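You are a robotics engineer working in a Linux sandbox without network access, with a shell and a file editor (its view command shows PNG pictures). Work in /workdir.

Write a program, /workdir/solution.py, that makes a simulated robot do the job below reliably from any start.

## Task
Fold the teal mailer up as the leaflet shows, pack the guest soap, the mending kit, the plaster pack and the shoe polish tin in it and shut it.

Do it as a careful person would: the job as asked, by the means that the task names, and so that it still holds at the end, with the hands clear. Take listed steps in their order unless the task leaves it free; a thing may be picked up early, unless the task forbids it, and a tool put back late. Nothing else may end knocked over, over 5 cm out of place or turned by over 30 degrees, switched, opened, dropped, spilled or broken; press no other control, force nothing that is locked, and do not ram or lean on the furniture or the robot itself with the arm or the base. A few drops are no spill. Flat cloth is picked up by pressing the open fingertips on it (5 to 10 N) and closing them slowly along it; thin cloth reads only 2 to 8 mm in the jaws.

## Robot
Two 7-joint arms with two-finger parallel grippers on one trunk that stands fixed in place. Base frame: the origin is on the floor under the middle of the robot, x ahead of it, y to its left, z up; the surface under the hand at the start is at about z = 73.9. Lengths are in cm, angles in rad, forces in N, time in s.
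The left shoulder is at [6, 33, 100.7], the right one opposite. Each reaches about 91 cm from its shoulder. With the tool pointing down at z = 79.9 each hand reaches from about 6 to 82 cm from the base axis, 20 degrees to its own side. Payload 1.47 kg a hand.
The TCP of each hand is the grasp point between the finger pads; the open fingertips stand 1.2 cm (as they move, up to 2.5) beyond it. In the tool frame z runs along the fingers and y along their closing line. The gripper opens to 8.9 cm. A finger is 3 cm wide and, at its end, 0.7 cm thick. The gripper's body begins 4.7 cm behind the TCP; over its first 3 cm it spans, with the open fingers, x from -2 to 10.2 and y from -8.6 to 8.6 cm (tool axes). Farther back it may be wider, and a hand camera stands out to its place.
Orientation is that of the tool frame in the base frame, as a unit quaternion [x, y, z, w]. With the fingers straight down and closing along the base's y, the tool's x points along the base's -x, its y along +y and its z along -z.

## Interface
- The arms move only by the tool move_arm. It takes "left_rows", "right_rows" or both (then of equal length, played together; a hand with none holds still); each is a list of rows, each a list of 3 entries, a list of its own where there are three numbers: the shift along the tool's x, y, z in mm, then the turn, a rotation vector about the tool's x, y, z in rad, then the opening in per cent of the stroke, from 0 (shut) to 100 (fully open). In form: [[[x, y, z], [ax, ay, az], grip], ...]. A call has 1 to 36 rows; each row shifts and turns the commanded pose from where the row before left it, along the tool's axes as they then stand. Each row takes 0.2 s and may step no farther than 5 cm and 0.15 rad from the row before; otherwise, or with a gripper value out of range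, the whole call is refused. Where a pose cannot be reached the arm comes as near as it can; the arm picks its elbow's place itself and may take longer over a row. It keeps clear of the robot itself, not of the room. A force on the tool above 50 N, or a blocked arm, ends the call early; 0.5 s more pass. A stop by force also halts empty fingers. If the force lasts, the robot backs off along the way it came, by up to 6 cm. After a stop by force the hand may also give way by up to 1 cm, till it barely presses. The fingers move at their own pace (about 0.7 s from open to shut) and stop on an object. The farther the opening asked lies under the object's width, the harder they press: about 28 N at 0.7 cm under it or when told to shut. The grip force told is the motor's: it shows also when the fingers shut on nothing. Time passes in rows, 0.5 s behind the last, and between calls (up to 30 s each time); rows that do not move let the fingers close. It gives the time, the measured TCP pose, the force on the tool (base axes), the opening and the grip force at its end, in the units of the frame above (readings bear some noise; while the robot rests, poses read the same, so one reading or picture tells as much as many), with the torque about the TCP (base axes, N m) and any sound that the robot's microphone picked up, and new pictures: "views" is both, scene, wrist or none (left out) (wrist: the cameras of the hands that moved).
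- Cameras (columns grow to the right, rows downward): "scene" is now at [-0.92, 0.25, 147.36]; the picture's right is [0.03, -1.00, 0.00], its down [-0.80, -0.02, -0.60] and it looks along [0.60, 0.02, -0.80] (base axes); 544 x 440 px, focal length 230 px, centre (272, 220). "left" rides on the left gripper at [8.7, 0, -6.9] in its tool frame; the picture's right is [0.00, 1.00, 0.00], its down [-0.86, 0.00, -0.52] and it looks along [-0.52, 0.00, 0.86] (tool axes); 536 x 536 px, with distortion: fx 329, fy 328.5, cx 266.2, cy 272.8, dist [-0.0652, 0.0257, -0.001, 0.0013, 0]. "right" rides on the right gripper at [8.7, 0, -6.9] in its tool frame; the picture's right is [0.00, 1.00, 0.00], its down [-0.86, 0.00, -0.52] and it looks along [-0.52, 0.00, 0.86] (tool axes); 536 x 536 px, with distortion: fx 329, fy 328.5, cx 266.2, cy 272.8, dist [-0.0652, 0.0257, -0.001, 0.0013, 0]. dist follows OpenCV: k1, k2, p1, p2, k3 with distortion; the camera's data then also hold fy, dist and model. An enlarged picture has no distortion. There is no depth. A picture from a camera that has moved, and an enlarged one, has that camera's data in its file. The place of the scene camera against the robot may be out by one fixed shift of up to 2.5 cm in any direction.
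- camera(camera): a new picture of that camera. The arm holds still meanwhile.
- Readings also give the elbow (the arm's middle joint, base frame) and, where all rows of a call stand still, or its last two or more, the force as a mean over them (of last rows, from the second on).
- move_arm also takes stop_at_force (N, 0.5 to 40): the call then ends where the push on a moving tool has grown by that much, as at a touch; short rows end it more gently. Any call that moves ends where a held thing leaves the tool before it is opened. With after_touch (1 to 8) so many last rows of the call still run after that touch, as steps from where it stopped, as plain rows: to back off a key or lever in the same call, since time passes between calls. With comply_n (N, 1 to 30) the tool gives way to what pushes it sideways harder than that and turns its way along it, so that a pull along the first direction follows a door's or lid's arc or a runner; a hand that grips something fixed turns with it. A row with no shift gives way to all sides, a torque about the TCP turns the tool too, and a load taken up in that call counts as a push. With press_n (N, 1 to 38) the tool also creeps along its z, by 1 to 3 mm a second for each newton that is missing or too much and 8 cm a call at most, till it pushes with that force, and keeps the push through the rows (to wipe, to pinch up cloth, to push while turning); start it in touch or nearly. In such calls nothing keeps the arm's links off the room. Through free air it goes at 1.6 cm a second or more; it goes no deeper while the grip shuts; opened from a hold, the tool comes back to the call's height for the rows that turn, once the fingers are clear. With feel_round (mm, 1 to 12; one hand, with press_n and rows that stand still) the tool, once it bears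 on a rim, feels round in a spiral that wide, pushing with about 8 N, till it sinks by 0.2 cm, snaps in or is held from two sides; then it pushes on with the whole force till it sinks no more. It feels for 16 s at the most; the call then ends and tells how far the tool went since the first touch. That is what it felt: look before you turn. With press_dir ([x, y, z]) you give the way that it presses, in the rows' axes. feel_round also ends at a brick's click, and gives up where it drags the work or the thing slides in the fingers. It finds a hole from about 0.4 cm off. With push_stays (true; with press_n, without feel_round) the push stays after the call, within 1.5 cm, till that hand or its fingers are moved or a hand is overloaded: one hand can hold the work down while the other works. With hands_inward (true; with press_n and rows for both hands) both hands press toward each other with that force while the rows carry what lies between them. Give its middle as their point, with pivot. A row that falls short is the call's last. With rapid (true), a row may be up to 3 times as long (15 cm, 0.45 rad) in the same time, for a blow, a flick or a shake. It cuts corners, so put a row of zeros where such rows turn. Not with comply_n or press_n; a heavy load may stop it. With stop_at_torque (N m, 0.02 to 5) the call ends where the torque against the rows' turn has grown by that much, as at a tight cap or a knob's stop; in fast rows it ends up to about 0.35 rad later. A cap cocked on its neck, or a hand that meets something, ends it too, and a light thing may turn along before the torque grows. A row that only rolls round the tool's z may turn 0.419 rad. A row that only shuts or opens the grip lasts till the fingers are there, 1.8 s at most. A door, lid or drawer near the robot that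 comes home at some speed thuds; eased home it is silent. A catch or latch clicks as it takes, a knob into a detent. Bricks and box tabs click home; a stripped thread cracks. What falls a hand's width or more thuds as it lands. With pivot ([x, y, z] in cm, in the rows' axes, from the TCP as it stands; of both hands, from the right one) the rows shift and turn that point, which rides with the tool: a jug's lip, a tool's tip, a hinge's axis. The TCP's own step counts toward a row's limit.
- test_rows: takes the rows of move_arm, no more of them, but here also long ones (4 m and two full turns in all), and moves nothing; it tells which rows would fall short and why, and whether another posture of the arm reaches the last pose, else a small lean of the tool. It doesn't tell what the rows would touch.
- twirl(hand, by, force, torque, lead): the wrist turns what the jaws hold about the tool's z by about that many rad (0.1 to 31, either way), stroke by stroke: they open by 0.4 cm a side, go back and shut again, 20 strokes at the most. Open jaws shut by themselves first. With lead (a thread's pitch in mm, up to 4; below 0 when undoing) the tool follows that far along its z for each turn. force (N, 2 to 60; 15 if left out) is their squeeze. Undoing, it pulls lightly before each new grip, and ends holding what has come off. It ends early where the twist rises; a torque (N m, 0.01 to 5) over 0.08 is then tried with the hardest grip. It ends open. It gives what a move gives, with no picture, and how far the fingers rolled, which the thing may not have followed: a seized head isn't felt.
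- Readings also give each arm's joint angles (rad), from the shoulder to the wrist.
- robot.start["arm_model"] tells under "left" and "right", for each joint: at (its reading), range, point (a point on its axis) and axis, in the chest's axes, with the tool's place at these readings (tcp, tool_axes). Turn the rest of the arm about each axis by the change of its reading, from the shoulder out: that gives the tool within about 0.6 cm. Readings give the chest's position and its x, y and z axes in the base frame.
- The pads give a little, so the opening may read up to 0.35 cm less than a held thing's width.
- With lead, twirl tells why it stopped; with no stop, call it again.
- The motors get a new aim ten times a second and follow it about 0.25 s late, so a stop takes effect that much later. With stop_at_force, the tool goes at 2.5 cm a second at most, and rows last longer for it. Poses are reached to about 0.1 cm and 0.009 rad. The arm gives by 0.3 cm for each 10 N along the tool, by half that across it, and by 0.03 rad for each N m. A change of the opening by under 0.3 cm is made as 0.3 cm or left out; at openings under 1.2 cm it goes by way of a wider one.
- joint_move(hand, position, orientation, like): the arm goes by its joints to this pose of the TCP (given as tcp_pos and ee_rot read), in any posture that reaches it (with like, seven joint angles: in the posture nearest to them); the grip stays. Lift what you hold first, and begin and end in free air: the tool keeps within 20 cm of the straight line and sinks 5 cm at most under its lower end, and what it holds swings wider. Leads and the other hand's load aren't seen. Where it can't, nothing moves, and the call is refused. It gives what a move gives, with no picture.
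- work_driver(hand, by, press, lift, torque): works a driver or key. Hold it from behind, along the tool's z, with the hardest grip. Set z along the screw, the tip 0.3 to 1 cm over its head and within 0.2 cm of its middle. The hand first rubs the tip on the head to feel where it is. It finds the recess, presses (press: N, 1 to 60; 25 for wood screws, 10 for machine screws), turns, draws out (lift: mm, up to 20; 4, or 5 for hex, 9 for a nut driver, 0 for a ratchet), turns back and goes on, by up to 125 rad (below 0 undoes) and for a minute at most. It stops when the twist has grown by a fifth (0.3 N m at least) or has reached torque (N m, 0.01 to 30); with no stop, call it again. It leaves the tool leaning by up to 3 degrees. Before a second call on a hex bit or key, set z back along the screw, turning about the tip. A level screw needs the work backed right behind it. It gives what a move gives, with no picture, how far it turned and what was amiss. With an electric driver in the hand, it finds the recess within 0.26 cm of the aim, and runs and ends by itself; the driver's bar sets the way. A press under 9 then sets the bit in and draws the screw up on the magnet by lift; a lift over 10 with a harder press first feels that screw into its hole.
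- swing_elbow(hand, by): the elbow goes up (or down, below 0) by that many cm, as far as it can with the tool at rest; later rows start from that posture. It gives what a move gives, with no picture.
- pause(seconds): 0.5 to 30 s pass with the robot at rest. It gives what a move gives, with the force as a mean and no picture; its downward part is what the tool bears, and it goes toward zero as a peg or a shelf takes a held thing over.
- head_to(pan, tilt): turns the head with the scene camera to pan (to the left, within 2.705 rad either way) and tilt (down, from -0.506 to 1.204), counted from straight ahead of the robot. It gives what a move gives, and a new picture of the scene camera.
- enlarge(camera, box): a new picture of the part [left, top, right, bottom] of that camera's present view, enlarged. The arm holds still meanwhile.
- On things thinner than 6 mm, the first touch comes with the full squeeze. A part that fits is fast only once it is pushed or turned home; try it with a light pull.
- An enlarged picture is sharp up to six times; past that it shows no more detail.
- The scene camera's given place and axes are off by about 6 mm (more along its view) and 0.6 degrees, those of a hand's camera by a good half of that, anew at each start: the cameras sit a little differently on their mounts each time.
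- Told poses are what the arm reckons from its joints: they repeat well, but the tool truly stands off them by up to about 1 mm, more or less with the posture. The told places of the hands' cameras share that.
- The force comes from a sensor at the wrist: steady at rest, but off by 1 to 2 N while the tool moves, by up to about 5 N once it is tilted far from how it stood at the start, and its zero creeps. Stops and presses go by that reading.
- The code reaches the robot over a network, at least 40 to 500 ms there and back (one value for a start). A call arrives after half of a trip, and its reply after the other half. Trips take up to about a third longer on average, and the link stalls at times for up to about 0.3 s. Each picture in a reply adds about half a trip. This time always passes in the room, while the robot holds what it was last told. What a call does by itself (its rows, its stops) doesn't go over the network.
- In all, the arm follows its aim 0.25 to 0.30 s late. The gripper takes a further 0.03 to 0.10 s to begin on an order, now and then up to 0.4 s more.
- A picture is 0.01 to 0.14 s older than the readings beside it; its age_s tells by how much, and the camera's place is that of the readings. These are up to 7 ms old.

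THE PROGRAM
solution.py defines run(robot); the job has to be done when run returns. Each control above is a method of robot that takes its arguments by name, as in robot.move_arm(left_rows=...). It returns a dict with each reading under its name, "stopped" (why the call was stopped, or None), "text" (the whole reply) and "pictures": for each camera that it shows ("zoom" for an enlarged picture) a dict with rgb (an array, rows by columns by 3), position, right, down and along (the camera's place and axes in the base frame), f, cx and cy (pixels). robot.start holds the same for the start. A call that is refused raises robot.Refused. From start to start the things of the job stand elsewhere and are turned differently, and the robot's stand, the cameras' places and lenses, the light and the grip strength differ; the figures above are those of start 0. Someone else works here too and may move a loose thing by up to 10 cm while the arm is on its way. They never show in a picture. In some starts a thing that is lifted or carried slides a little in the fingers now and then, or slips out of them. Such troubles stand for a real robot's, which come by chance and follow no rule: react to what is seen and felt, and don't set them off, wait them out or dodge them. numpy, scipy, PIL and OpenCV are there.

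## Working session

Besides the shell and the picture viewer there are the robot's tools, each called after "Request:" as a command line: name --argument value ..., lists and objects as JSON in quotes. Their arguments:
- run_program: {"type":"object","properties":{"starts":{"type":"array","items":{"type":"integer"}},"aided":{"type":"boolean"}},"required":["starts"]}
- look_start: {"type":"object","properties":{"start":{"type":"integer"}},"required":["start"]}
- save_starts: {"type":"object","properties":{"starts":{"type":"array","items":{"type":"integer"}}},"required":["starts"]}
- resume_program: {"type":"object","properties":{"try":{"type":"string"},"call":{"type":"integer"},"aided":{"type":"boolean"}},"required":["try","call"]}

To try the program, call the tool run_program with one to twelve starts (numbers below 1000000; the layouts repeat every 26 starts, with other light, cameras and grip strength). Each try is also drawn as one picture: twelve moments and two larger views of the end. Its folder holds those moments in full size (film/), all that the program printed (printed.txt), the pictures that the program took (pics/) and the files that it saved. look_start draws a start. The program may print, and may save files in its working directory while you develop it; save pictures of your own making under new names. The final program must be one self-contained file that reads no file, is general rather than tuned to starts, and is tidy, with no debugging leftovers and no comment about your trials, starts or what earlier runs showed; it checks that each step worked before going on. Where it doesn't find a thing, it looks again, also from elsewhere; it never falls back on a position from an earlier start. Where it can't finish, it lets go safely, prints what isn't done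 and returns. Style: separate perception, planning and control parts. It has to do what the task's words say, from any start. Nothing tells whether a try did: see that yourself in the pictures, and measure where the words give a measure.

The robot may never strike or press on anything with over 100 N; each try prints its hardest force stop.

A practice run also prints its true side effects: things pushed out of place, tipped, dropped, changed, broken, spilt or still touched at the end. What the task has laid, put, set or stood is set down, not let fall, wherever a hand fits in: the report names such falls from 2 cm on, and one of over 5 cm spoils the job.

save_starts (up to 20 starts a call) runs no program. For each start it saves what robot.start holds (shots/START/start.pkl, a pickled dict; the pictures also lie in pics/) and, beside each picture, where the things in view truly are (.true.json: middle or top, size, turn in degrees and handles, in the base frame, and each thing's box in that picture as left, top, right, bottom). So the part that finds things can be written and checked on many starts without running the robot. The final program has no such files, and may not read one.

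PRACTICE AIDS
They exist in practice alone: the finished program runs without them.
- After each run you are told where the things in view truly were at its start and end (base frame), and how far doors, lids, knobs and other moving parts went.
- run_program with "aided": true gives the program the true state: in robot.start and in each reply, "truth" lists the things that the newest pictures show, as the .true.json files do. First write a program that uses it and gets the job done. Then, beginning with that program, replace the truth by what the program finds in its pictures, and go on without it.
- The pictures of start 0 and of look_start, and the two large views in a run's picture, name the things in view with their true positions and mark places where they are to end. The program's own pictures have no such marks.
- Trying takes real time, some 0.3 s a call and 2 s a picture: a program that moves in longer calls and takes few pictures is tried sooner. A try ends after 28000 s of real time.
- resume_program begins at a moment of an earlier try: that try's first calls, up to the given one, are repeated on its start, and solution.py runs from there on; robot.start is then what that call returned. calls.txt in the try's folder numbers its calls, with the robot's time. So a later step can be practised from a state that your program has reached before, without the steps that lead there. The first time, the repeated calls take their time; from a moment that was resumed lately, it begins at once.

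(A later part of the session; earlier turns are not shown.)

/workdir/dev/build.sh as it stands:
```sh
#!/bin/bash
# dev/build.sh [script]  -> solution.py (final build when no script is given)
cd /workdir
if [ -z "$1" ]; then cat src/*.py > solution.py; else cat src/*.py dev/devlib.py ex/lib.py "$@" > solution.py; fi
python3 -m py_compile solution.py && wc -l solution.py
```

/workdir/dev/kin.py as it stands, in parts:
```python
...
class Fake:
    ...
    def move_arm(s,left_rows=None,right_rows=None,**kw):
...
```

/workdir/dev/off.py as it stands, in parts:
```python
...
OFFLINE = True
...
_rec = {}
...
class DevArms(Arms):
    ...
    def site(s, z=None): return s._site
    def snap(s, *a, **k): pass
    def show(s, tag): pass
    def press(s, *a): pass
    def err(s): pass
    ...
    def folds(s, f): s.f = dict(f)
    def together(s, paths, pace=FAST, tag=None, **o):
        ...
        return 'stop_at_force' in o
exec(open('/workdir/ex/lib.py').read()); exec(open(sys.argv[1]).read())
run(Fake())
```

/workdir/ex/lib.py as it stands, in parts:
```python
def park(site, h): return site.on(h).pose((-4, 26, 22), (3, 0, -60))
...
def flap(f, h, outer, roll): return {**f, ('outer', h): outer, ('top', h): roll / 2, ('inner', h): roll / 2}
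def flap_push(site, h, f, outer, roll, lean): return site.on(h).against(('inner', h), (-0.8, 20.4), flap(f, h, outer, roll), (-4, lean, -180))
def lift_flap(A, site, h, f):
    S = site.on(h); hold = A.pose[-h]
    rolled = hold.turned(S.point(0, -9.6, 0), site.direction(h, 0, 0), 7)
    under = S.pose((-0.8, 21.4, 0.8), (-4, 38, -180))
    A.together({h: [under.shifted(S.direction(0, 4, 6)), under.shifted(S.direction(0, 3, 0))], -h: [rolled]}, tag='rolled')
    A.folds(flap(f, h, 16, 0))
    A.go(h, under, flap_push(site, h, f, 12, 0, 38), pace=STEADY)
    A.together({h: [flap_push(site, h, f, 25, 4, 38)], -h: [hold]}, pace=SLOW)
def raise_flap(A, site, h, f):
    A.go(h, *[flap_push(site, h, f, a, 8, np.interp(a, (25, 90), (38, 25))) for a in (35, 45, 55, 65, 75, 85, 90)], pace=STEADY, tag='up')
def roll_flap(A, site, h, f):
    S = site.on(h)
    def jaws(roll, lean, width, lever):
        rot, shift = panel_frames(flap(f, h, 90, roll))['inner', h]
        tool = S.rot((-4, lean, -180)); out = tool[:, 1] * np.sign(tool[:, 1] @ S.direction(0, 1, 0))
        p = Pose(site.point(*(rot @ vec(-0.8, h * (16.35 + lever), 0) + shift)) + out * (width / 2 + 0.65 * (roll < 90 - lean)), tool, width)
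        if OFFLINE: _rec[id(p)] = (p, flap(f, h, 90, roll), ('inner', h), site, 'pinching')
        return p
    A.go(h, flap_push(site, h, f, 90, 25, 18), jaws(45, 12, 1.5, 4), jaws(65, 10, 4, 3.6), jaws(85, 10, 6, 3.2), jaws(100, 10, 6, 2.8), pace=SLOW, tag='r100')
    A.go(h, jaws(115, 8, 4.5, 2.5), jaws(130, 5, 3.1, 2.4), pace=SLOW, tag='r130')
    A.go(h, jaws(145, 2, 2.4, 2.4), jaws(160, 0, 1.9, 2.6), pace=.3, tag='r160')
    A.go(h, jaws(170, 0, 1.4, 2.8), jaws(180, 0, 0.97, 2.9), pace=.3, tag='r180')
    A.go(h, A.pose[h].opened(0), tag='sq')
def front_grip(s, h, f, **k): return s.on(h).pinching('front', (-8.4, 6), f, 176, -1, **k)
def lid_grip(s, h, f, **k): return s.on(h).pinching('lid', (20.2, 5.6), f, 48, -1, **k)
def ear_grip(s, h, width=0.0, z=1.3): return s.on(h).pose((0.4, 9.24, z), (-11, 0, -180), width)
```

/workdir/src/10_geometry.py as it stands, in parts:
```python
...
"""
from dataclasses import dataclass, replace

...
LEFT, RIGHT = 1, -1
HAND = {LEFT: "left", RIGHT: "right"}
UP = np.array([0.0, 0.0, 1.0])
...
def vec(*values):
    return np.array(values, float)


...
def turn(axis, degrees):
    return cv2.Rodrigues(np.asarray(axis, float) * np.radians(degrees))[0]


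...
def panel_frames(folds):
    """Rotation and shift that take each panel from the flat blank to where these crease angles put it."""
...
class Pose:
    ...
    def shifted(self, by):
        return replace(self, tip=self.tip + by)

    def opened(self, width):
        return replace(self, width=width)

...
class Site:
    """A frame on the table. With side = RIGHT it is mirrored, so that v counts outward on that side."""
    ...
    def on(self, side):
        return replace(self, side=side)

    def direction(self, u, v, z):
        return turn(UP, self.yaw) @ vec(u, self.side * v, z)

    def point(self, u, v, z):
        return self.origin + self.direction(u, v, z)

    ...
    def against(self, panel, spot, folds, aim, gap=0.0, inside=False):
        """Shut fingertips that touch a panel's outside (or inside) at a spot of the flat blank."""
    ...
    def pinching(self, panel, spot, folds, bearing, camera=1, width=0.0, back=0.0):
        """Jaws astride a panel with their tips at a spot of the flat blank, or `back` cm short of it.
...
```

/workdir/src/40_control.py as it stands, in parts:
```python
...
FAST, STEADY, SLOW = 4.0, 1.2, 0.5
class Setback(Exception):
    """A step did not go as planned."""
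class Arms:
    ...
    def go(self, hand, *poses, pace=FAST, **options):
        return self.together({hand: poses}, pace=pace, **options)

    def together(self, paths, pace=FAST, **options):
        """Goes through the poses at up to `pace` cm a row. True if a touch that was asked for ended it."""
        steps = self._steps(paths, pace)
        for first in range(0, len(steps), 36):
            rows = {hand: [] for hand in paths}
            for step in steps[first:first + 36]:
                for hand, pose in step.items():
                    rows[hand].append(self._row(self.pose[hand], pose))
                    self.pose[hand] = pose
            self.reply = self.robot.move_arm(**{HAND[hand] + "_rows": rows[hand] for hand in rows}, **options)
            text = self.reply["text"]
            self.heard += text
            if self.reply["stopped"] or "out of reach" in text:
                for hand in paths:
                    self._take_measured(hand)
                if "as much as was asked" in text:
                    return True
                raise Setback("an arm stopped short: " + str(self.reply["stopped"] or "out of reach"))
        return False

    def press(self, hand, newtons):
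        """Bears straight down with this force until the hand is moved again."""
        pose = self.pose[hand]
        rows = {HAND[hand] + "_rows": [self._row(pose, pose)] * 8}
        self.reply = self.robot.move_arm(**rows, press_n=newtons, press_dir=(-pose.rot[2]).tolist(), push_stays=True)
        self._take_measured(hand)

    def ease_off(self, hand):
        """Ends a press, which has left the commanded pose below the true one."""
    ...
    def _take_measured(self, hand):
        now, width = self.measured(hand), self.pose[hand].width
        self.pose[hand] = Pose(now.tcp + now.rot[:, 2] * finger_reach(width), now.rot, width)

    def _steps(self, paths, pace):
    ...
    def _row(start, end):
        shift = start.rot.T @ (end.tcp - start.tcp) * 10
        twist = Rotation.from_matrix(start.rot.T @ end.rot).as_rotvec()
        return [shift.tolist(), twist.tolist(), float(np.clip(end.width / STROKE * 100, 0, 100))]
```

View /tmp/m.png

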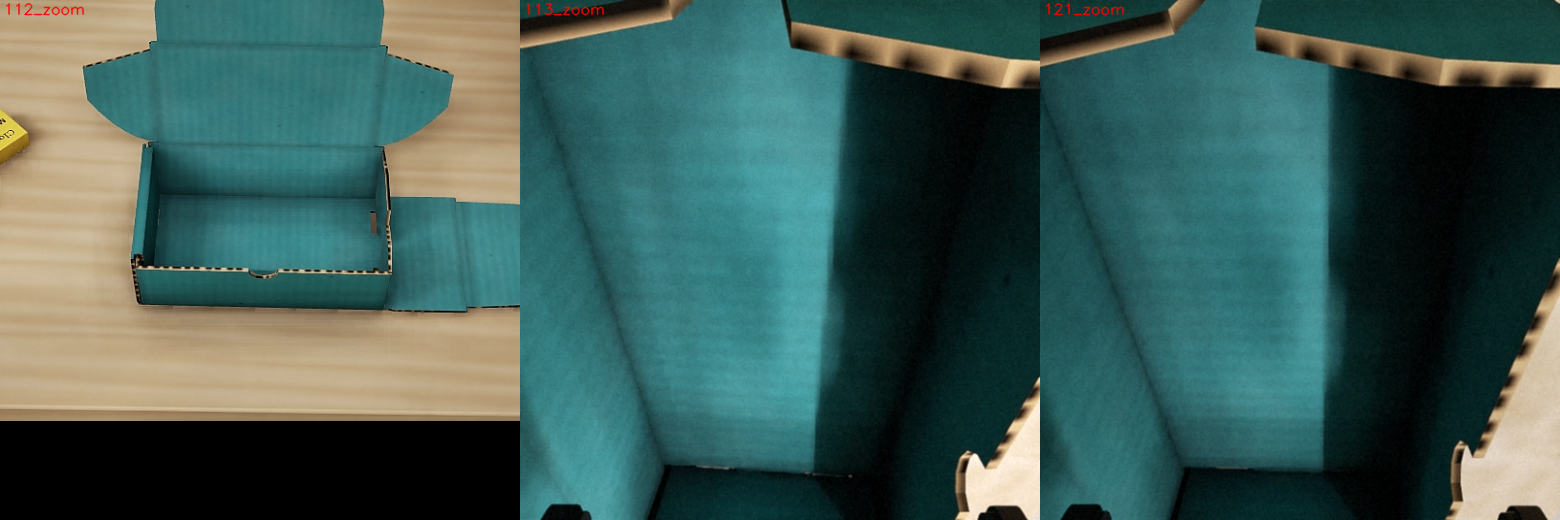

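```bash
cd /workdir
python3 - <<'EOF'
s=open('/workdir/src/40_control.py').read()
a=s.index("        steps = self._steps(paths, pace)\n        for first"); b=s.index("    def press(")
s=s[:a]+'''        steps = self._steps(paths, pace)
        while steps:
            rows, wanted = {hand: [] for hand in steps[0]}, dict(self.pose)
            for step in steps[:36]:
                for hand, pose in step.items():
                    rows[hand].append(self._row(self.pose[hand], pose))
                    self.pose[hand] = pose
            self.reply = self.robot.move_arm(**{HAND[hand] + "_rows": rows[hand] for hand in rows}, **options)
            text = self.reply["text"]
            self.heard += text
            if not self.reply["stopped"] and "out of reach" not in text:
                steps = steps[36:]
                continue
            for hand in HAND:
                self._take_measured(hand)
            if "as much as was asked" in text:
                return True
            row = re.search(r"in row (\\d+)", text)
            if "left the tool" not in text or carrying:
                raise Setback("an arm stopped short: " + str(self.reply["stopped"] or "out of reach"))
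            # Card that gives way between the jaws reads as a lost grip: go on from where the call ended.
            steps = [{**wanted, **step} for step in steps[min(int(row[1]) if row else 36, len(steps)) - 1:]]
            steps[:1] = self._steps({hand: [pose] for hand, pose in steps[0].items()}, pace)
        return False

'''+s[b:]
s=s.replace("def together(self, paths, pace=FAST, **options):","def together(self, paths, pace=FAST, carrying=False, **options):")
open('/workdir/src/40_control.py','w').write(s)
s=open('/workdir/src/10_geometry.py').read().replace("from dataclasses","import re\nfrom dataclasses"); open('/workdir/src/10_geometry.py','w').write(s)
s=open('/workdir/ex/lib.py').read()
a=s.index("    A.go(h, jaws(145, 2"); b=s.index("def front_grip")
s=s[:a]+'''    def deep(w, z): return S.pose((-0.8, 9.75 - max(w, 0.95) / 2, z), (-4, 0, -180), w)
    A.go(h, jaws(145, 2, 2.5, 2.6), deep(2.4, 3.2), deep(2.9, 1.4), pace=.4, tag='deep')
    A.go(h, deep(2.0, 1.5), deep(1.0, 1.65), deep(0, 1.65), deep(0, 1.65), pace=.12, tag='sq')
    A.go(h, deep(0, 0.6), pace=.25, tag='down')
    A.go(h, deep(0, 1.4), pace=.4)
'''+s[b:]
s+='''def press_top(A, site, h):
    S = site.on(h)
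    def at(z): return S.pose((-0.8, 9.3, z), (-4, 0, -180))
    p = A.pose[h].opened(2.5)
    A.go(h, p, p.shifted(UP * 6.5), at(8), at(7.2))
    A.go(h, at(5.2), pace=.3, tag='top')
    A.go(h, at(8), pace=STEADY)
def wall_grip(s, h, width=0.0, z=3.0): return s.on(h).pose((-0.8, 9.27, z), (-4, 0, -180), width)
def tuck_grip(s, h, f, **k): return s.on(h).pinching('tuck', (24.6, 3.6), f, 72, 1, **k)
def wing(A, site, h, f):
    S = site.on(h); T = np.array(((-15, -5, 50), (60, -15, 52), (175, -30, 45)), float).T
    def at(a, **k): return S.against(('wing', h), (17.0, 12.7), {**f, ('wing', h): a}, (np.interp(a, T[0], T[1]), np.interp(a, T[0], T[2]), 95), **k)
    first = at(-10, gap=1.3)
    A.go(-h, tuck_grip(site, -h, f, width=5, back=9), tuck_grip(site, -h, f, width=5), tuck_grip(site, -h, f), tag='tuckgrip')
    A.go(h, first.shifted(S.direction(0, 8, 4)), first.shifted(S.direction(0, 4, 0)), first)
    A.go(h, *[at(a) for a in (*range(-10, 171, 15), 178)], pace=STEADY, tag='wing178')
    A.go(h, *[at(a) for a in (150, 120, 90, 70)], pace=2, tag='rel')
    f['wing', h] = 88; A.folds(f)
    A.go(h, A.pose[h].shifted(S.direction(0, 6, 2)), tag='off')
def tuck_release(A, site, h, f): A.go(h, tuck_grip(site, h, f, width=2.5), tuck_grip(site, h, f, width=2.5, back=9), tag='tuckoff')
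def tuck_fold(A, site, h, f):
    A.go(h, *[tuck_grip(site, h, {**f, 'tuck': a}) for a in range(10, 101, 10)], pace=SLOW, tag='t100')
    A.go(h, *[tuck_grip(site, h, {**f, 'tuck': a}) for a in (80, 65, 50)], pace=STEADY, tag='t50'); f['tuck'] = 50
    tuck_release(A, site, h, f)
FINGER = np.array([(x, y, z) for x in (-1.5, 1.5) for y, z in ((0, 0), (0.65, 0), (1.3, -.85))])
def closer(site, f, lid, tuck, c, lean=0, v=1.0, gap=0.0):
    ff = {**f, 'lid': lid, 'tuck': tuck}; fr = panel_frames(ff); rot, shift = fr['tuck']
    spot, n = rot @ vec(21.96 + c, v, 0) + shift, -rot[:, 2]
    fwd, up = turn((0, 1, 0), lean) @ vec(-1, 0, 0), turn((0, 1, 0), lean) @ UP
    edge = min((y * fwd + z * up for y, z in ((0, 0), (.65, 0), (1.3, .85))), key=lambda p: p @ n)
    pad = spot - edge + n * gap
    rot, shift = fr['lid']; m = -rot[:, 2]; on = rot @ vec(15, 0, 0) + shift
    w = float(np.clip((on - pad) @ m / (-fwd @ m) + np.interp(lid, (0, 40), (2.0, 0.15)), 2, 8.8))
    p = site.on(RIGHT).pose((pad - fwd * w / 2) * (1, -1, 1), (lean, 0, 90), w)
    if OFFLINE: _rec[id(p)] = (p, ff, 'tuck', site, 'against')
    return p
def close(A, site, f):
    stop = site.against('back', (7.4, 2.0), f, (22, 50, 80), gap=0.1)
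    A.go(LEFT, stop.shifted(site.direction(3, 12, 8)), stop.shifted(site.direction(2, 0, 0)), stop, tag='stop')
    first = closer(site, f, 0, 42, 3.6)
    A.go(RIGHT, first.shifted(site.direction(0, -10, 6)), first.shifted(UP * 4), first)
    A.go(RIGHT, *[closer(site, f, *k) for k in ((0, 55, 3.6), (3, 70, 3.6), (8, 85, 3.4), (15, 95, 3.1))], pace=SLOW, tag='c15')
    A.go(RIGHT, *[closer(site, f, *k) for k in ((25, 100, 3), (35, 104, 3), (45, 108, 3))], pace=SLOW, tag='c45')
    A.go(RIGHT, *[closer(site, f, *k) for k in ((54, 111, 2.9), (62, 111, 2.8))], pace=SLOW, tag='c62')
    A.go(RIGHT, *[closer(site, f, *k) for k in ((68, 109, 2.5), (74, 105, 2.1, -3))], pace=SLOW, tag='c74')
    A.go(RIGHT, site.on(RIGHT).pose((-5.2, -1, 8.0), (0, 0, 90), 7.5), site.on(RIGHT).pose((-6.2, -1, 6.9), (6, 0, 90), 7.5), pace=SLOW, tag='c88')
    A.go(RIGHT, site.on(RIGHT).pose((-6.2, -1, 6.1), (6, 0, 90), 7.5), pace=.2, tag='home')
    A.go(RIGHT, A.pose[RIGHT].shifted(UP * 6), pace=STEADY, tag='up')
    A.together({LEFT: [stop.shifted(site.direction(2, 2, 0)), stop.shifted(site.direction(3, 12, 8)), park(site, LEFT)], RIGHT: [park(site, RIGHT)]}, tag='end')
'''
open('/workdir/ex/lib.py','w').write(s)
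EOF
cat > ex/e3.py <<'EOF'
def run(robot):
    A = DevArms(robot); site = Site(vec(52.1, 0.1, 74 if OFFLINE else 73.9), 0); f = {'front': 88, 'back': 90, ('outer', LEFT): 40, **{(n, h): 86 for n in ('front ear', 'back ear') for h in HAND}}; A.folds(f)
    if OFFLINE: A.together({LEFT: [park(site, LEFT), lid_grip(site, LEFT, f, back=9)], RIGHT: [park(site, RIGHT), ear_grip(site, RIGHT, 0, 2.4)]})
    A.pose[RIGHT] = A.pose[RIGHT].opened(0)
    for z in (0.8, 0.2, -0.3): A.go(RIGHT, ear_grip(site, RIGHT, 0, z), pace=.25, tag=f'z{z}')
    f['back'] = f['front'] = 90; A.folds(f)
    p = flap_push(site, LEFT, f, 25, 4, 38)
    A.go(LEFT, site.pose((0, 27, 20), (0, 30, -150)), p.shifted(site.direction(0, 5, 6)), p.shifted(site.direction(0, 4, 0)), p)
    raise_flap(A, site, LEFT, f); roll_flap(A, site, LEFT, f); f = flap(f, LEFT, 90, 180); A.folds(f)
    if 'click' not in A.heard:
        press_top(A, site, LEFT); A.go(LEFT, wall_grip(site, LEFT, 3, 8), wall_grip(site, LEFT, 3), wall_grip(site, LEFT))
    A.heard = ''
    A.go(RIGHT, ear_grip(site, RIGHT, 0, 0.9), ear_grip(site, RIGHT, 3, 0.9), ear_grip(site, RIGHT, 3, 8).shifted(site.direction(-1, 0, 0)), tag='Roff')
    lift_flap(A, site, RIGHT, f); raise_flap(A, site, RIGHT, f); roll_flap(A, site, RIGHT, f); f = flap(f, RIGHT, 90, 180); A.folds(f)
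    if 'click' not in A.heard: press_top(A, site, RIGHT)
    A.together({h: [A.pose[h].opened(2.5), wall_grip(site, h, 2.5, 9), site.on(h).pose((-4, 22, 16), (-4, 0, -180)), park(site, h)] for h in HAND}, tag='park')
EOF
cat > ex/e5.py <<'EOF'
def run(robot):
    A = DevArms(robot); site = A.site(74 if OFFLINE else 73.9); f = {'front': 88, 'back': 88, **{(n, h): 90 for n in ('front ear', 'back ear', 'outer', 'top', 'inner') for h in HAND}}; A.folds(f)
    if OFFLINE: A.together({h: [park(site, h)] for h in HAND})
    A.together({h: [site.on(h).pose((2, 26, 22), (0, 40, 60))] for h in HAND})
    wing(A, site, RIGHT, f); tuck_release(A, site, LEFT, f)
    wing(A, site, LEFT, f); tuck_fold(A, site, RIGHT, f)
    A.snap(site.point(0, 0, 10), 16)
    close(A, A.site(site.origin[2]), f)
    A.snap(site.point(0, 0, 5), 14)
EOF
python3 dev/off.py ex/e3.py 52 | cut -c1-60 | tail -22;  python3 dev/off.py ex/e5.py 52; dev/build.sh ex/e3.py; grep -n "" runs/022_start0/calls.txt | sed -n '55,60p'
```

```text
sq        r.tip/table:-0.6@0 l.tip/front earL:-0.1@2 l.finge
down      r.tip/table:-0.6@0 l.tip/front earL:-0.1@0 r.finge
-         r.tip/table:-0.6@0 l.tip/front earL:-0.1@0 r.finge
-         r.tip/table:-0.6@0 r.finger/back earR:-0.1@0 r.fin
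top       r.tip/table:-0.6@0 r.finger/back earR:-0.1@0 r.fin
-         r.tip/table:-0.6@0 r.finger/back earR:-0.1@0 r.fin
-         r.tip/table:-0.6@0 r.finger/back earR:-0.1@0 r.fin
Roff      l.finger/topL:-0.1@0 l.tip/front earL:-0.1@2 r.fin
rolled   r[ J7:0.06 JUMP1.0] l.tip/front earL:-0.1@0 l.tip/i
-        r[ J7:0.10] l.tip/outerL:-0.1@0 l.tip/innerL:-0.1@0
-        r[ J7:0.14] l.finger/topL:-0.1@0 l.finger/innerL:-0
up       r[ J7:0.16] l.finger/topL:-0.1@0 l.tip/front earL:-
r100      l.finger/topL:-0.1@0 l.tip/front earL:-0.1@0 l.fin
r130      l.finger/topL:-0.1@0 l.tip/front earL:-0.1@0 l.fin
deep      r.finger/innerR:-0.1@2 r.tip/innerR:-0.1@2 l.finge
sq        r.tip/front earR:-0.1@2 r.finger/innerR:-0.1@0 l.f
down      r.tip/front earR:-0.1@0 l.finger/topL:-0.1@0 l.tip
-         r.tip/front earR:-0.1@0 l.finger/topL:-0.1@0 l.tip
-         l.finger/topL:-0.1@0 l.tip/front earL:-0.1@1 l.fin
top       l.finger/topL:-0.1@0 l.tip/front earL:-0.1@0 r.tip
-         l.finger/topL:-0.1@0 l.tip/front earL:-0.1@0 l.fin
park     l[ J7:0.11] r[ J7:0.10] 
-         
-         
tuckgrip  
-         
wing178   r.finger/wingR:-0.1@0 r.tip/lid:0.1@13 r.finger/lid:0.4@13 r.body/tuck:0.5@13 r.link/lid:0.5@13 r.link/tuck:0.6@13
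rel       
off       
tuckoff   
tuckgrip  
-         
wing178   l.finger/wingL:-0.1@0 l.tip/lid:0.1@13 l.finger/lid:0.4@13 l.body/tuck:0.5@13 l.link/lid:0.5@13 l.link/tuck:0.6@13
rel       
off       
t100      r.link/wingR:-0.1@8 r.finger/wingR:0.6@9
t50       r.link/wingR:-0.1@0
tuckoff   
stop     l[str58.1] l.cam/table:-0.9@1 l.link/lid:-0.1@2 l.link/wingL:-0.1@2 l.body/outerL:-0.1@2 l.body/wingL:-0.1@2 l.body/lid:-0.1@2
-        r[str59.9] l.cam/table:-0.9@0 l.body/outerL:-0.1@0 l.body/wingL:-0.1@0 l.body/lid:-0.1@0 l.link/wingL:-0.1@0 l.body/back earL:-0.1@0
c15      hh5.8:conn/tip l.cam/table:-0.9@0 l.body/lid:-0.1@1 l.body/outerL:-0.1@0 l.body/wingL:-0.1@0 l.link/wingL:-0.1@3 l.body/back earL:-0.1@0
c45      hh5.5:body/tip l.cam/table:-0.9@0 l.link/lid:-0.1@2 l.body/lid:-0.1@0 l.link/wingL:-0.1@2 l.body/outerL:-0.1@0 l.body/wingL:-0.1@0
c62      hh4.8:body/tip l.cam/table:-0.9@0 l.link/lid:-0.1@0 l.body/outerL:-0.1@0 l.link/wingL:-0.1@0 l.body/back earL:-0.1@0 l.body/topL:-0.0@0
c74      hh4.6:body/finger l.cam/table:-0.9@0 l.body/outerL:-0.1@0 l.link/lid:-0.1@0 l.link/wingL:-0.1@1 l.body/back earL:-0.1@0 l.body/topL:-0.0@0
c88      hh5.8:body/tip l.cam/table:-0.9@0 r.tip/lid:-0.1@0 l.body/outerL:-0.1@0 r.finger/lid:-0.1@1 l.link/wingL:-0.1@0 l.body/back earL:-0.1@0
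home      l.cam/table:-0.9@0 l.body/outerL:-0.1@0 r.finger/lid:-0.1@0 l.link/wingL:-0.1@0 l.body/back earL:-0.1@0 l.link/lid:-0.1@0
up        l.cam/table:-0.9@0 r.tip/lid:-0.1@0 r.finger/lid:-0.1@0 l.body/outerL:-0.1@0 l.link/wingL:-0.1@0 l.body/back earL:-0.1@0
end      l[str58.0] l.cam/table:-0.9@0 l.link/lid:-0.1@0 l.link/back:-0.1@0 l.link/wingL:-0.1@0 l.body/outerL:-0.1@0 l.link/back earL:-0.1@0
476 solution.py
55:55 162.3 s move_arm
56:56 164.3 s move_arm
57:57 166.2 s move_arm
58:58 167.9 s move_arm
59:59 169.1 s move_arm
60:60 170.3 s move_arm
```

Request:
resume_program --try "022_start0" --call 60 --aided true

```text
start 0: the program ran to its end; ended at 251 s after 32 calls; force stops 0; side effects: none; picture: runs/026_start0/film.png
truly, at the start (base frame, cm): teal mailer middle [50.1, 3.7, 74.0], turned -86.0 degrees; guest soap middle [52.0, 36.0, 74.8], turned 112.0 degrees; teal mailer inside top [50.5, 3.7, 74.2], turned -86.0 degrees; mending kit middle [61.9, 24.0, 74.7], turned 136.0 degrees; plaster pack middle [44.0, -29.6, 74.7], turned -74.0 degrees; shoe polish tin middle [64.4, -31.6, 74.7], turned -98.0 degrees; teal mailer left inner wall middle [48.8, 23.0, 74.0], turned to 0.0 degrees (shut 90.0, open 0.0); teal mailer left wall top middle [49.0, 19.7, 74.0], turned to 0.0 degrees (shut 90.0, open 0.0); teal mailer left outer wall middle [49.2, 16.3, 74.0], turned to -0.0 degrees (shut 90.0, open 0.0); teal mailer left front ear middle [41.0, 14.7, 74.0], turned to -0.0 degrees (shut 90.0, open 0.0); teal mailer left back ear middle [57.6, 15.9, 74.0], turned to 0.0 degrees (shut 90.0, open 0.0); teal mailer left lid wing middle [66.1, 15.5, 74.0], turned to 0.0 degrees (shut 90.0, open 0.0); teal mailer front wall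 middle [41.7, 3.1, 74.0], turned to 0.0 degrees (shut 90.0, open 0.0); teal mailer right front ear middle [42.7, -8.5, 74.0], turned to -0.0 degrees (shut 90.0, open 0.0); teal mailer back wall middle [58.6, 4.3, 74.0], turned to -0.0 degrees (shut 90.0, open 0.0); teal mailer right wall top middle [51.3, -12.3, 74.0], turned to 0.0 degrees (shut 90.0, open 0.0)
truly, at the end (base frame, cm): teal mailer middle [52.4, 0.1, 74.0], turned -90.0 degrees; guest soap middle [52.0, 36.0, 74.8], turned 112.0 degrees; teal mailer inside top [52.8, 0.1, 74.2], turned -90.0 degrees; mending kit middle [61.9, 24.0, 74.7], turned 136.0 degrees; plaster pack middle [44.0, -29.6, 74.7], turned -74.0 degrees; shoe polish tin middle [64.4, -31.6, 74.7], turned -98.0 degrees; teal mailer left lid wing middle [59.3, 10.8, 85.2], turned to 15.1 degrees (shut 90.0, open 0.0); teal mailer right lid wing middle [59.9, -10.5, 84.9], turned to -0.4 degrees (shut 90.0, open 0.0); teal mailer left wall top middle [52.4, 9.4, 80.1], turned to 90.7 degrees (shut 90.0, open 0.0); teal mailer right wall top middle [52.5, -9.1, 80.1], turned to 89.8 degrees (shut 90.0, open 0.0); teal mailer left outer wall middle [52.4, 9.7, 77.1], turned to 89.6 degrees (shut 90.0, open 0.0); teal mailer right outer wall middle [52.5, -9.5, 77.1], turned to 89.6 degrees (shut 90.0, open 0.0); teal mailer left front ear middle [49.4, 9.4, 76.9], turned to 89.5 degrees (shut 90.0, open 0.0); teal mailer right front ear middle [49.5, -9.1, 76.9], turned to 89.5 degrees (shut 90.0, open 0.0); teal mailer left inner wall middle [52.4, 9.0, 77.1], turned to 88.6 degrees (shut 90.0, open 0.0); teal mailer right inner wall middle [52.5, -8.8, 77.1], turned to 89.5 degrees (shut 90.0, open 0.0)
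truly, parts that move: teal mailer left inner wall turns from 90 (shut) to 0 (open) degrees: 0 at the start, -8.9 to 110.5 on the way, 88.6 at the end; teal mailer left wall top turns from 90 (shut) to 0 (open) degrees: 0 at the start, -8.1 to 98 on the way, 90.7 at the end; teal mailer left outer wall turns from 90 (shut) to 0 (open) degrees: -0 at the start, -0 to 90.5 on the way, 89.6 at the end; teal mailer left front ear turns from 90 (shut) to 0 (open) degrees: -0 at the start, -0 to 90.1 on the way, 89.5 at the end; teal mailer left back ear turns from 90 (shut) to 0 (open) degrees: 0 at the start, 0 to 90.1 on the way, 89.5 at the end; teal mailer left lid wing turns from 90 (shut) to 0 (open) degrees: 0 at the start, 0 to 22.2 on the way, 15.1 at the end; teal mailer front wall turns from 90 (shut) to 0 (open) degrees: 0 at the start, 0 to 92.6 on the way, 91.1 at the end; teal mailer right front ear turns from 90 (shut) to 0 (open) degrees: -0 at the start, -0 to 91.5 on the way, 89.5 at the end
z0.8 t173 lF[0,1,0]w5.00 rF[-8,-4,28]w0.32 M[52.3,0.1,74.0]y0t0 B=93 F=90 rBE=91 rFE=90
z0.2 t174 lF[0,1,0]w5.00 rF[-11,-6,38]w0.32 M[52.3,0.1,74.0]y0t0 B=93 F=93 rBE=91 rFE=90
z-0.3 t175 lF[0,1,0]w5.00 rF[-10,-7,39]w0.32 M[52.3,0.1,74.0]y0t0 B=93 F=93 rBE=91 rFE=91
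up t184 lF[-2,22,5]w0.00 rF[-4,-14,36]w0.88 M[52.6,-0.4,75.6]y0t9 lBE=89 lFE=90 lIN=-9 lOUT=80 lTOP=-8 lW=22 rBE=92 rFE=91 rOUT=10
r100 t188 lF[-2,1,6]w6.04 rF[1,-6,30]w0.32 M[52.5,-0.2,74.0]y0t0 lBE=89 lFE=90 lIN=13 lOUT=85 lTOP=82 lW=15 rBE=91 rFE=91
r130 t190 lF[-8,1,26]w3.56 rF[2,-6,30]w0.32 M[52.5,-0.2,74.0]y0t0 lBE=89 lFE=90 lIN=14 lOUT=85 lTOP=81 lW=15 rBE=91 rFE=91
deep t194 lF[0,-1,2]w2.84 rF[1,-2,15]w0.32 M[52.5,-0.1,74.0]y0t0 F=91 lBE=89 lFE=89 lIN=62 lOUT=89 lTOP=98 rBE=91 rFE=91
sq t198 lF[0,2,1]w0.92 rF[1,1,13]w0.32 M[52.4,0.2,74.0]y0t0 F=91 lBE=90 lFE=90 lIN=110 lOUT=90 lTOP=70 rBE=91 rFE=91
down t200 lF[-8,10,22]w0.92 rF[2,1,13]w0.32 M[52.5,0.1,74.0]y0t0 F=91 lBE=90 lFE=90 lIN=110 lOUT=90 lTOP=70 rBE=91 rFE=91
top t207 lF[-7,7,25]w0.00 rF[2,0,13]w0.32 M[52.4,0.1,74.0]y0t0 lBE=90 lFE=90 lIN=88 lOUT=90 lTOP=92 lW=15 rBE=91 rFE=91 heard: click, click
Roff t213 lF[-1,1,4]w0.96 rF[0,0,1]w3.00 M[52.5,0.1,74.0]y0t0 F=91 lBE=90 lFE=90 lIN=89 lOUT=90 lTOP=92 lW=15 rBE=86 rFE=88
rolled t215 lF[0,0,0]w0.96 rF[0,0,1]w0.00 M[52.4,0.2,75.1]y0t7 B=91 F=91 lBE=90 lFE=90 lIN=89 lOUT=90 lTOP=92 lW=15
up t222 lF[0,2,0]w0.96 rF[0,-1,1]w0.00 M[52.4,0.0,74.1]y0t0 lBE=90 lFE=90 lIN=88 lOUT=90 lTOP=92 lW=15 rIN=6 rOUT=87 rTOP=7
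r100 t226 lF[0,0,0]w0.96 rF[0,0,2]w6.04 M[52.4,0.0,74.0]y0t0 lBE=90 lFE=90 lIN=89 lOUT=90 lTOP=92 rBE=89 rFE=89 rIN=11 rOUT=85 rTOP=87
r130 t229 lF[-1,0,3]w0.96 rF[2,1,4]w3.16 M[52.4,0.0,74.0]y0t0 lBE=90 lFE=90 lIN=89 lOUT=90 lTOP=92 rBE=89 rFE=89 rIN=33 rOUT=86 rTOP=87
deep t232 lF[0,-1,2]w0.96 rF[0,1,2]w3.00 M[52.5,0.1,74.0]y0t0 lBE=90 lFE=90 lIN=89 lOUT=90 lTOP=92 rBE=89 rFE=89 rIN=59 rOUT=89 rTOP=98
sq t235 lF[0,-2,2]w0.96 rF[1,2,0]w0.92 M[52.4,0.1,74.0]y0t0 lBE=90 lFE=90 lIN=88 lOUT=90 lTOP=92 rBE=90 rFE=90 rIN=110 rOUT=90 rTOP=70
down t237 lF[1,-1,1]w0.96 rF[-8,-4,22]w0.92 M[52.5,0.1,74.0]y0t0 lBE=90 lFE=90 lIN=88 lOUT=90 lTOP=92 rBE=90 rFE=90 rIN=110 rOUT=90 rTOP=71
top t244 lF[1,0,2]w0.96 rF[-8,-5,28]w0.00 M[52.5,0.2,74.0]y0t0 lBE=90 lFE=90 lIN=88 lOUT=90 lTOP=92 rBE=90 rFE=90 rIN=90 rOUT=90 rTOP=91 heard: click, click
park t251 lF[0,0,0]w0.00 rF[0,0,0]w0.00 M[52.4,0.1,74.0]y0t0 lFE=90 lIN=89 lOUT=90 lTOP=91 lW=15 rFE=90 rIN=90 rOUT=90 rTOP=90
```

```bash
cd /workdir
python3 - <<'EOF'
s=open('/workdir/ex/lib.py').read()
s=s.replace("(24.6, 3.6), f, 72, 1","(24.4, 2.6), f, 58, 1").replace("(175, -30, 45)","(175, -36, 42)")
s=s.replace("site.against('back', (7.4, 2.0), f, (22, 50, 80), gap=0.1)","site.against('back', (8.4, 7.0), f, (12, 55, -85), gap=0.1)")
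s=s.replace("def closer(site, f, lid, tuck, c, lean=0, v=1.0, gap=0.0):","def closer(site, f, lid, tuck, c, v=1.0, gap=0.0):\n    lean = np.interp(lid + tuck, (45, 110), (-20, -2))").replace("2.1, -3)","2.1)")
open('/workdir/ex/lib.py','w').write(s)
EOF
python3 dev/off.py ex/e5.py 52; dev/build.sh ex/e5.py; tail -1 runs/026_start0/calls.txt
```

```text
-         
-         
tuckgrip  
-         
wing178   r.finger/wingR:-0.1@0 r.tip/lid:0.1@13 r.finger/lid:0.5@13
rel       
off       
tuckoff   
tuckgrip  
-         
wing178   l.finger/wingL:-0.1@0 l.tip/lid:0.1@13 l.finger/lid:0.5@13
rel       
off       
t100      r.link/wingR:-0.1@9 r.body/wingR:0.0@9
t50       r.link/wingR:-0.1@0 r.body/wingR:0.2@0
tuckoff   
stop      l.finger/back:0.2@2 l.finger/back earL:0.3@2 l.finger/outerL:0.3@2 l.tip/back earL:0.6@2
-         l.finger/back:0.2@1 r.finger/tuck:0.2@2 l.finger/back earL:0.3@1 l.finger/outerL:0.3@1 l.tip/back earL:0.6@1
c15       l.finger/back:0.2@0 l.finger/back earL:0.3@0 l.finger/outerL:0.3@0 r.finger/tuck:0.4@0 l.tip/back earL:0.6@0
c45       r.tip/lid:0.1@2 l.finger/back:0.2@0 l.finger/back earL:0.3@0 l.finger/outerL:0.3@0 l.tip/back earL:0.6@0
c62       r.tip/lid:0.1@1 l.finger/back:0.2@0 l.finger/back earL:0.3@0 r.finger/tuck:0.3@1 l.finger/outerL:0.3@0 l.tip/back earL:0.6@0
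c74       r.tip/lid:0.0@1 r.finger/tuck:0.1@1 l.finger/back:0.2@0 r.finger/lid:0.2@1 l.finger/back earL:0.3@0 l.finger/outerL:0.3@0
c88       r.tip/lid:-0.1@0 r.finger/lid:-0.1@1 l.finger/back:0.2@0 l.finger/back earL:0.3@0 l.finger/outerL:0.3@0 l.tip/back earL:0.6@0
home      r.finger/lid:-0.1@0 l.finger/back:0.2@0 l.finger/back earL:0.3@0 l.finger/outerL:0.3@0 l.tip/back earL:0.6@0
up        r.tip/lid:-0.1@0 r.finger/lid:-0.1@0 l.finger/back:0.2@0 l.finger/back earL:0.3@0 l.finger/outerL:0.3@0 l.tip/back earL:0.6@0
end       l.finger/back:0.3@0 l.finger/back earL:0.3@0 l.finger/outerL:0.4@0 l.tip/back earL:0.5@0
470 solution.py
92 250.8 s move_arm
```

```bash
cd /workdir && sed -i "s/tuck_grip(site, -h, f, width=5, back=9), tuck_grip(site, -h, f, width=5)/tuck_grip(site, -h, {**f, 'lid': -6}, width=8, back=9), tuck_grip(site, -h, {**f, 'lid': -6}, width=8)/; s/for a in range(10, 101, 10)\], pace=SLOW, tag='t100'/for a in range(14, 95, 10)], pace=SLOW, tag='t94'/; s/for a in (80, 65, 50)\]/for a in (80, 65, 47)]/; s/f\['tuck'\] = 50/f['tuck'] = 47/" ex/lib.py && python3 dev/off.py ex/e5.py 52 | sed -n '3p;14,15p'; dev/build.sh ex/e5.py
```

```text
tuckgrip  
t94       r.link/wingR:-0.1@8 r.body/wingR:0.3@8
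t50       r.link/wingR:0.1@0 r.body/wingR:0.5@0
470 solution.py
```

Request:
resume_program --try "026_start0" --call 92 --aided true

```text
start 0: the program ran to its end; ended at 336 s after 29 calls; force stops 0; side effects: none; picture: runs/027_start0/film.png
truly, at the start (base frame, cm): teal mailer middle [50.1, 3.7, 74.0], turned -86.0 degrees; guest soap middle [52.0, 36.0, 74.8], turned 112.0 degrees; teal mailer inside top [50.5, 3.7, 74.2], turned -86.0 degrees; mending kit middle [61.9, 24.0, 74.7], turned 136.0 degrees; plaster pack middle [44.0, -29.6, 74.7], turned -74.0 degrees; shoe polish tin middle [64.4, -31.6, 74.7], turned -98.0 degrees; teal mailer left inner wall middle [48.8, 23.0, 74.0], turned to 0.0 degrees (shut 90.0, open 0.0); teal mailer left wall top middle [49.0, 19.7, 74.0], turned to 0.0 degrees (shut 90.0, open 0.0); teal mailer left outer wall middle [49.2, 16.3, 74.0], turned to -0.0 degrees (shut 90.0, open 0.0); teal mailer left front ear middle [41.0, 14.7, 74.0], turned to -0.0 degrees (shut 90.0, open 0.0); teal mailer left back ear middle [57.6, 15.9, 74.0], turned to 0.0 degrees (shut 90.0, open 0.0); teal mailer left lid wing middle [66.1, 15.5, 74.0], turned to 0.0 degrees (shut 90.0, open 0.0); teal mailer front wall middle [41.7, 3.1, 74.0], turned to 0.0 degrees (shut 90.0, open 0.0); teal mailer right front ear middle [42.7, -8.5, 74.0], turned to -0.0 degrees (shut 90.0, open 0.0); teal mailer back wall middle [58.6, 4.3, 74.0], turned to -0.0 degrees (shut 90.0, open 0.0); teal mailer right wall top middle [51.3, -12.3, 74.0], turned to 0.0 degrees (shut 90.0, open 0.0)
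truly, at the end (base frame, cm): teal mailer middle [59.5, 2.0, 81.9], turned -90.0 degrees; guest soap middle [52.0, 36.0, 74.8], turned 112.0 degrees; mending kit middle [61.9, 24.0, 74.7], turned 136.0 degrees; plaster pack middle [44.0, -29.6, 74.7], turned -74.0 degrees; shoe polish tin middle [64.4, -31.6, 74.7], turned -98.0 degrees; teal mailer right back ear middle [55.3, -7.3, 82.6], turned to 89.5 degrees (shut 90.0, open 0.0); teal mailer left back ear middle [55.4, 11.3, 82.6], turned to 89.5 degrees (shut 90.0, open 0.0); teal mailer right outer wall middle [57.0, -7.6, 80.1], turned to 89.5 degrees (shut 90.0, open 0.0); teal mailer left outer wall middle [57.0, 11.6, 80.1], turned to 89.6 degrees (shut 90.0, open 0.0); teal mailer right inner wall middle [56.9, -6.9, 80.1], turned to 89.5 degrees (shut 90.0, open 0.0); teal mailer left inner wall middle [57.0, 10.9, 80.1], turned to 88.6 degrees (shut 90.0, open 0.0); teal mailer right wall top middle [54.5, -7.3, 78.3], turned to 89.8 degrees (shut 90.0, open 0.0); teal mailer left wall top middle [54.6, 11.3, 78.3], turned to 90.7 degrees (shut 90.0, open 0.0); teal mailer right front ear middle [58.9, -7.3, 77.8], turned to 89.5 degrees (shut 90.0, open 0.0); teal mailer left front ear middle [58.9, 11.3, 77.8], turned to 89.5 degrees (shut 90.0, open 0.0); teal mailer right lid wing middle [48.3, -6.5, 77.8], turned to 87.7 degrees (shut 90.0, open 0.0)
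truly, parts that move: teal mailer left inner wall turns from 90 (shut) to 0 (open) degrees: 0 at the start, -8.9 to 110.5 on the way, 88.6 at the end; teal mailer left wall top turns from 90 (shut) to 0 (open) degrees: 0 at the start, -8.1 to 98 on the way, 90.7 at the end; teal mailer left outer wall turns from 90 (shut) to 0 (open) degrees: -0 at the start, -0 to 90.5 on the way, 89.6 at the end; teal mailer left front ear turns from 90 (shut) to 0 (open) degrees: -0 at the start, -0 to 90.1 on the way, 89.5 at the end; teal mailer left back ear turns from 90 (shut) to 0 (open) degrees: 0 at the start, 0 to 90.1 on the way, 89.5 at the end; teal mailer left lid wing turns from 90 (shut) to 0 (open) degrees: 0 at the start, 0 to 172 on the way, 90.9 at the end; teal mailer front wall turns from 90 (shut) to 0 (open) degrees: 0 at the start, 0 to 92.6 on the way, 90.5 at the end; teal mailer right front ear turns from 90 (shut) to 0 (open) degrees: -0 at the start, -0 to 91.5 on the way, 89.5 at the end
P=90 rW=172
rel t271 lF[0,1,0]w0.28 rF[0,0,1]w0.00 M[52.9,0.6,74.3]y0t4 LID=-8 TUCK=2 lTOP=91 lW=15 rBE=90 rFE=90 rIN=90 rOUT=90 rTOP=90 rW=89
off t272 lF[0,2,0]w0.28 rF[0,0,1]w0.00 M[52.9,0.6,74.3]y0t4 LID=-8 TUCK=2 lTOP=91 lW=15 rBE=90 rFE=90 rIN=90 rOUT=90 rTOP=90 rW=89
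tuckoff t274 lF[0,1,0]w2.48 rF[0,-1,2]w0.00 M[51.4,1.3,74.0]y8t0 LID=-18 TUCK=2 lTOP=91 lW=15 rBE=90 rFE=90 rIN=90 rOUT=90 rTOP=90 rW=89
tuckgrip t277 lF[0,1,0]w2.48 rF[0,0,1]w0.28 M[52.0,2.2,74.2]y0t1 B=91 LID=-10 TUCK=5 lW=15 rBE=90 rFE=90 rIN=90 rOUT=90 rTOP=90 rW=89
wing178 t285 lF[-3,3,0]w0.00 rF[3,-2,2]w0.28 M[53.2,1.9,74.2]y-1t1 B=91 LID=-4 lBE=90 lFE=90 lIN=89 lOUT=90 lTOP=91 lW=172 rW=89
rel t287 lF[0,1,0]w0.00 rF[0,-1,2]w0.28 M[52.7,2.2,74.1]y0t1 B=91 LID=-6 lBE=90 lFE=90 lIN=89 lOUT=90 lTOP=91 lW=97 rW=89
off t288 lF[0,1,0]w0.00 rF[0,0,2]w0.28 M[52.7,2.2,74.1]y0t1 LID=-6 lBE=90 lFE=90 lIN=89 lOUT=90 lTOP=91 lW=91 rTOP=90 rW=89
t94 t293 lF[0,1,0]w0.00 rF[-1,-1,2]w0.28 M[74.2,2.1,84.4]y0t85 B=91 LID=2 TUCK=4 lTOP=91 lW=91 rBE=90 rIN=90 rOUT=90 rTOP=90 rW=89
t50 t295 lF[0,1,0]w0.00 rF[-1,0,4]w0.32 M[70.6,2.2,78.7]y0t62 B=91 TUCK=-17 lTOP=91 lW=91 rBE=90 rIN=90 rOUT=90 rTOP=90 rW=89
tuckoff t297 lF[0,1,0]w0.00 rF[0,0,2]w2.48 M[62.3,2.1,81.9]y0t125 B=91 lBE=90 lFE=90 lIN=89 lOUT=90 lTOP=91 lW=91 rBE=90 rIN=90 rOUT=90
stop t306 lF[0,1,0]w0.00 rF[-1,0,2]w2.48 M[62.3,2.1,81.9]y0t125 B=91 F=90 lBE=90 lFE=90 lIN=89 lOUT=90 lTOP=91 lW=91 rBE=90 rOUT=90
c15 t313 lF[0,1,0]w0.00 rF[0,0,1]w4.48 M[62.3,2.1,81.9]y0t125 B=91 F=90 lBE=90 lFE=90 lIN=89 lOUT=90 lTOP=91 rBE=90 rIN=90 rOUT=90
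c45 t317 lF[0,1,0]w0.00 rF[2,0,6]w4.20 M[61.4,2.1,81.9]y0t127 B=90 F=90 lBE=90 lFE=90 lIN=89 lOUT=90 lTOP=91 rBE=90 rIN=90 rOUT=90
c62 t319 lF[0,1,0]w0.00 rF[0,-1,5]w5.92 M[62.5,2.1,81.7]y0t119 B=90 F=90 lBE=90 lFE=90 lIN=89 lOUT=90 lTOP=91 rBE=90 rIN=90 rOUT=90
c74 t320 lF[0,1,0]w0.00 rF[0,-1,7]w7.12 M[62.2,2.1,81.7]y0t121 B=90 F=90 lBE=90 lFE=90 lIN=89 lOUT=90 lTOP=91 rBE=90 rIN=90 rOUT=90
c88 t323 lF[0,1,0]w0.00 rF[6,0,18]w8.00 M[60.3,2.0,81.9]y0t127 B=90 F=90 LID=-2 lBE=90 lFE=90 lIN=89 lOUT=90 lTOP=91 rBE=90 rIN=90
home t326 lF[0,1,0]w0.00 rF[6,-1,27]w8.12 M[60.5,2.0,81.9]y0t125 B=90 F=90 LID=-2 lBE=90 lFE=90 lIN=89 lOUT=90 lTOP=91 rBE=90 rIN=90
up t328 lF[0,1,0]w0.00 rF[0,0,0]w7.40 M[59.5,2.0,81.9]y0t126 B=90 F=90 LID=-2 lBE=90 lFE=90 lIN=89 lOUT=90 lTOP=91 rBE=90 rIN=90
end t336 lF[0,1,0]w0.00 rF[0,0,1]w0.00 M[59.5,2.0,81.9]y0t126 lBE=90 lFE=90 lIN=89 lOUT=90 lTOP=91 rBE=90 rFE=90 rIN=90 rOUT=90 rTOP=90
```

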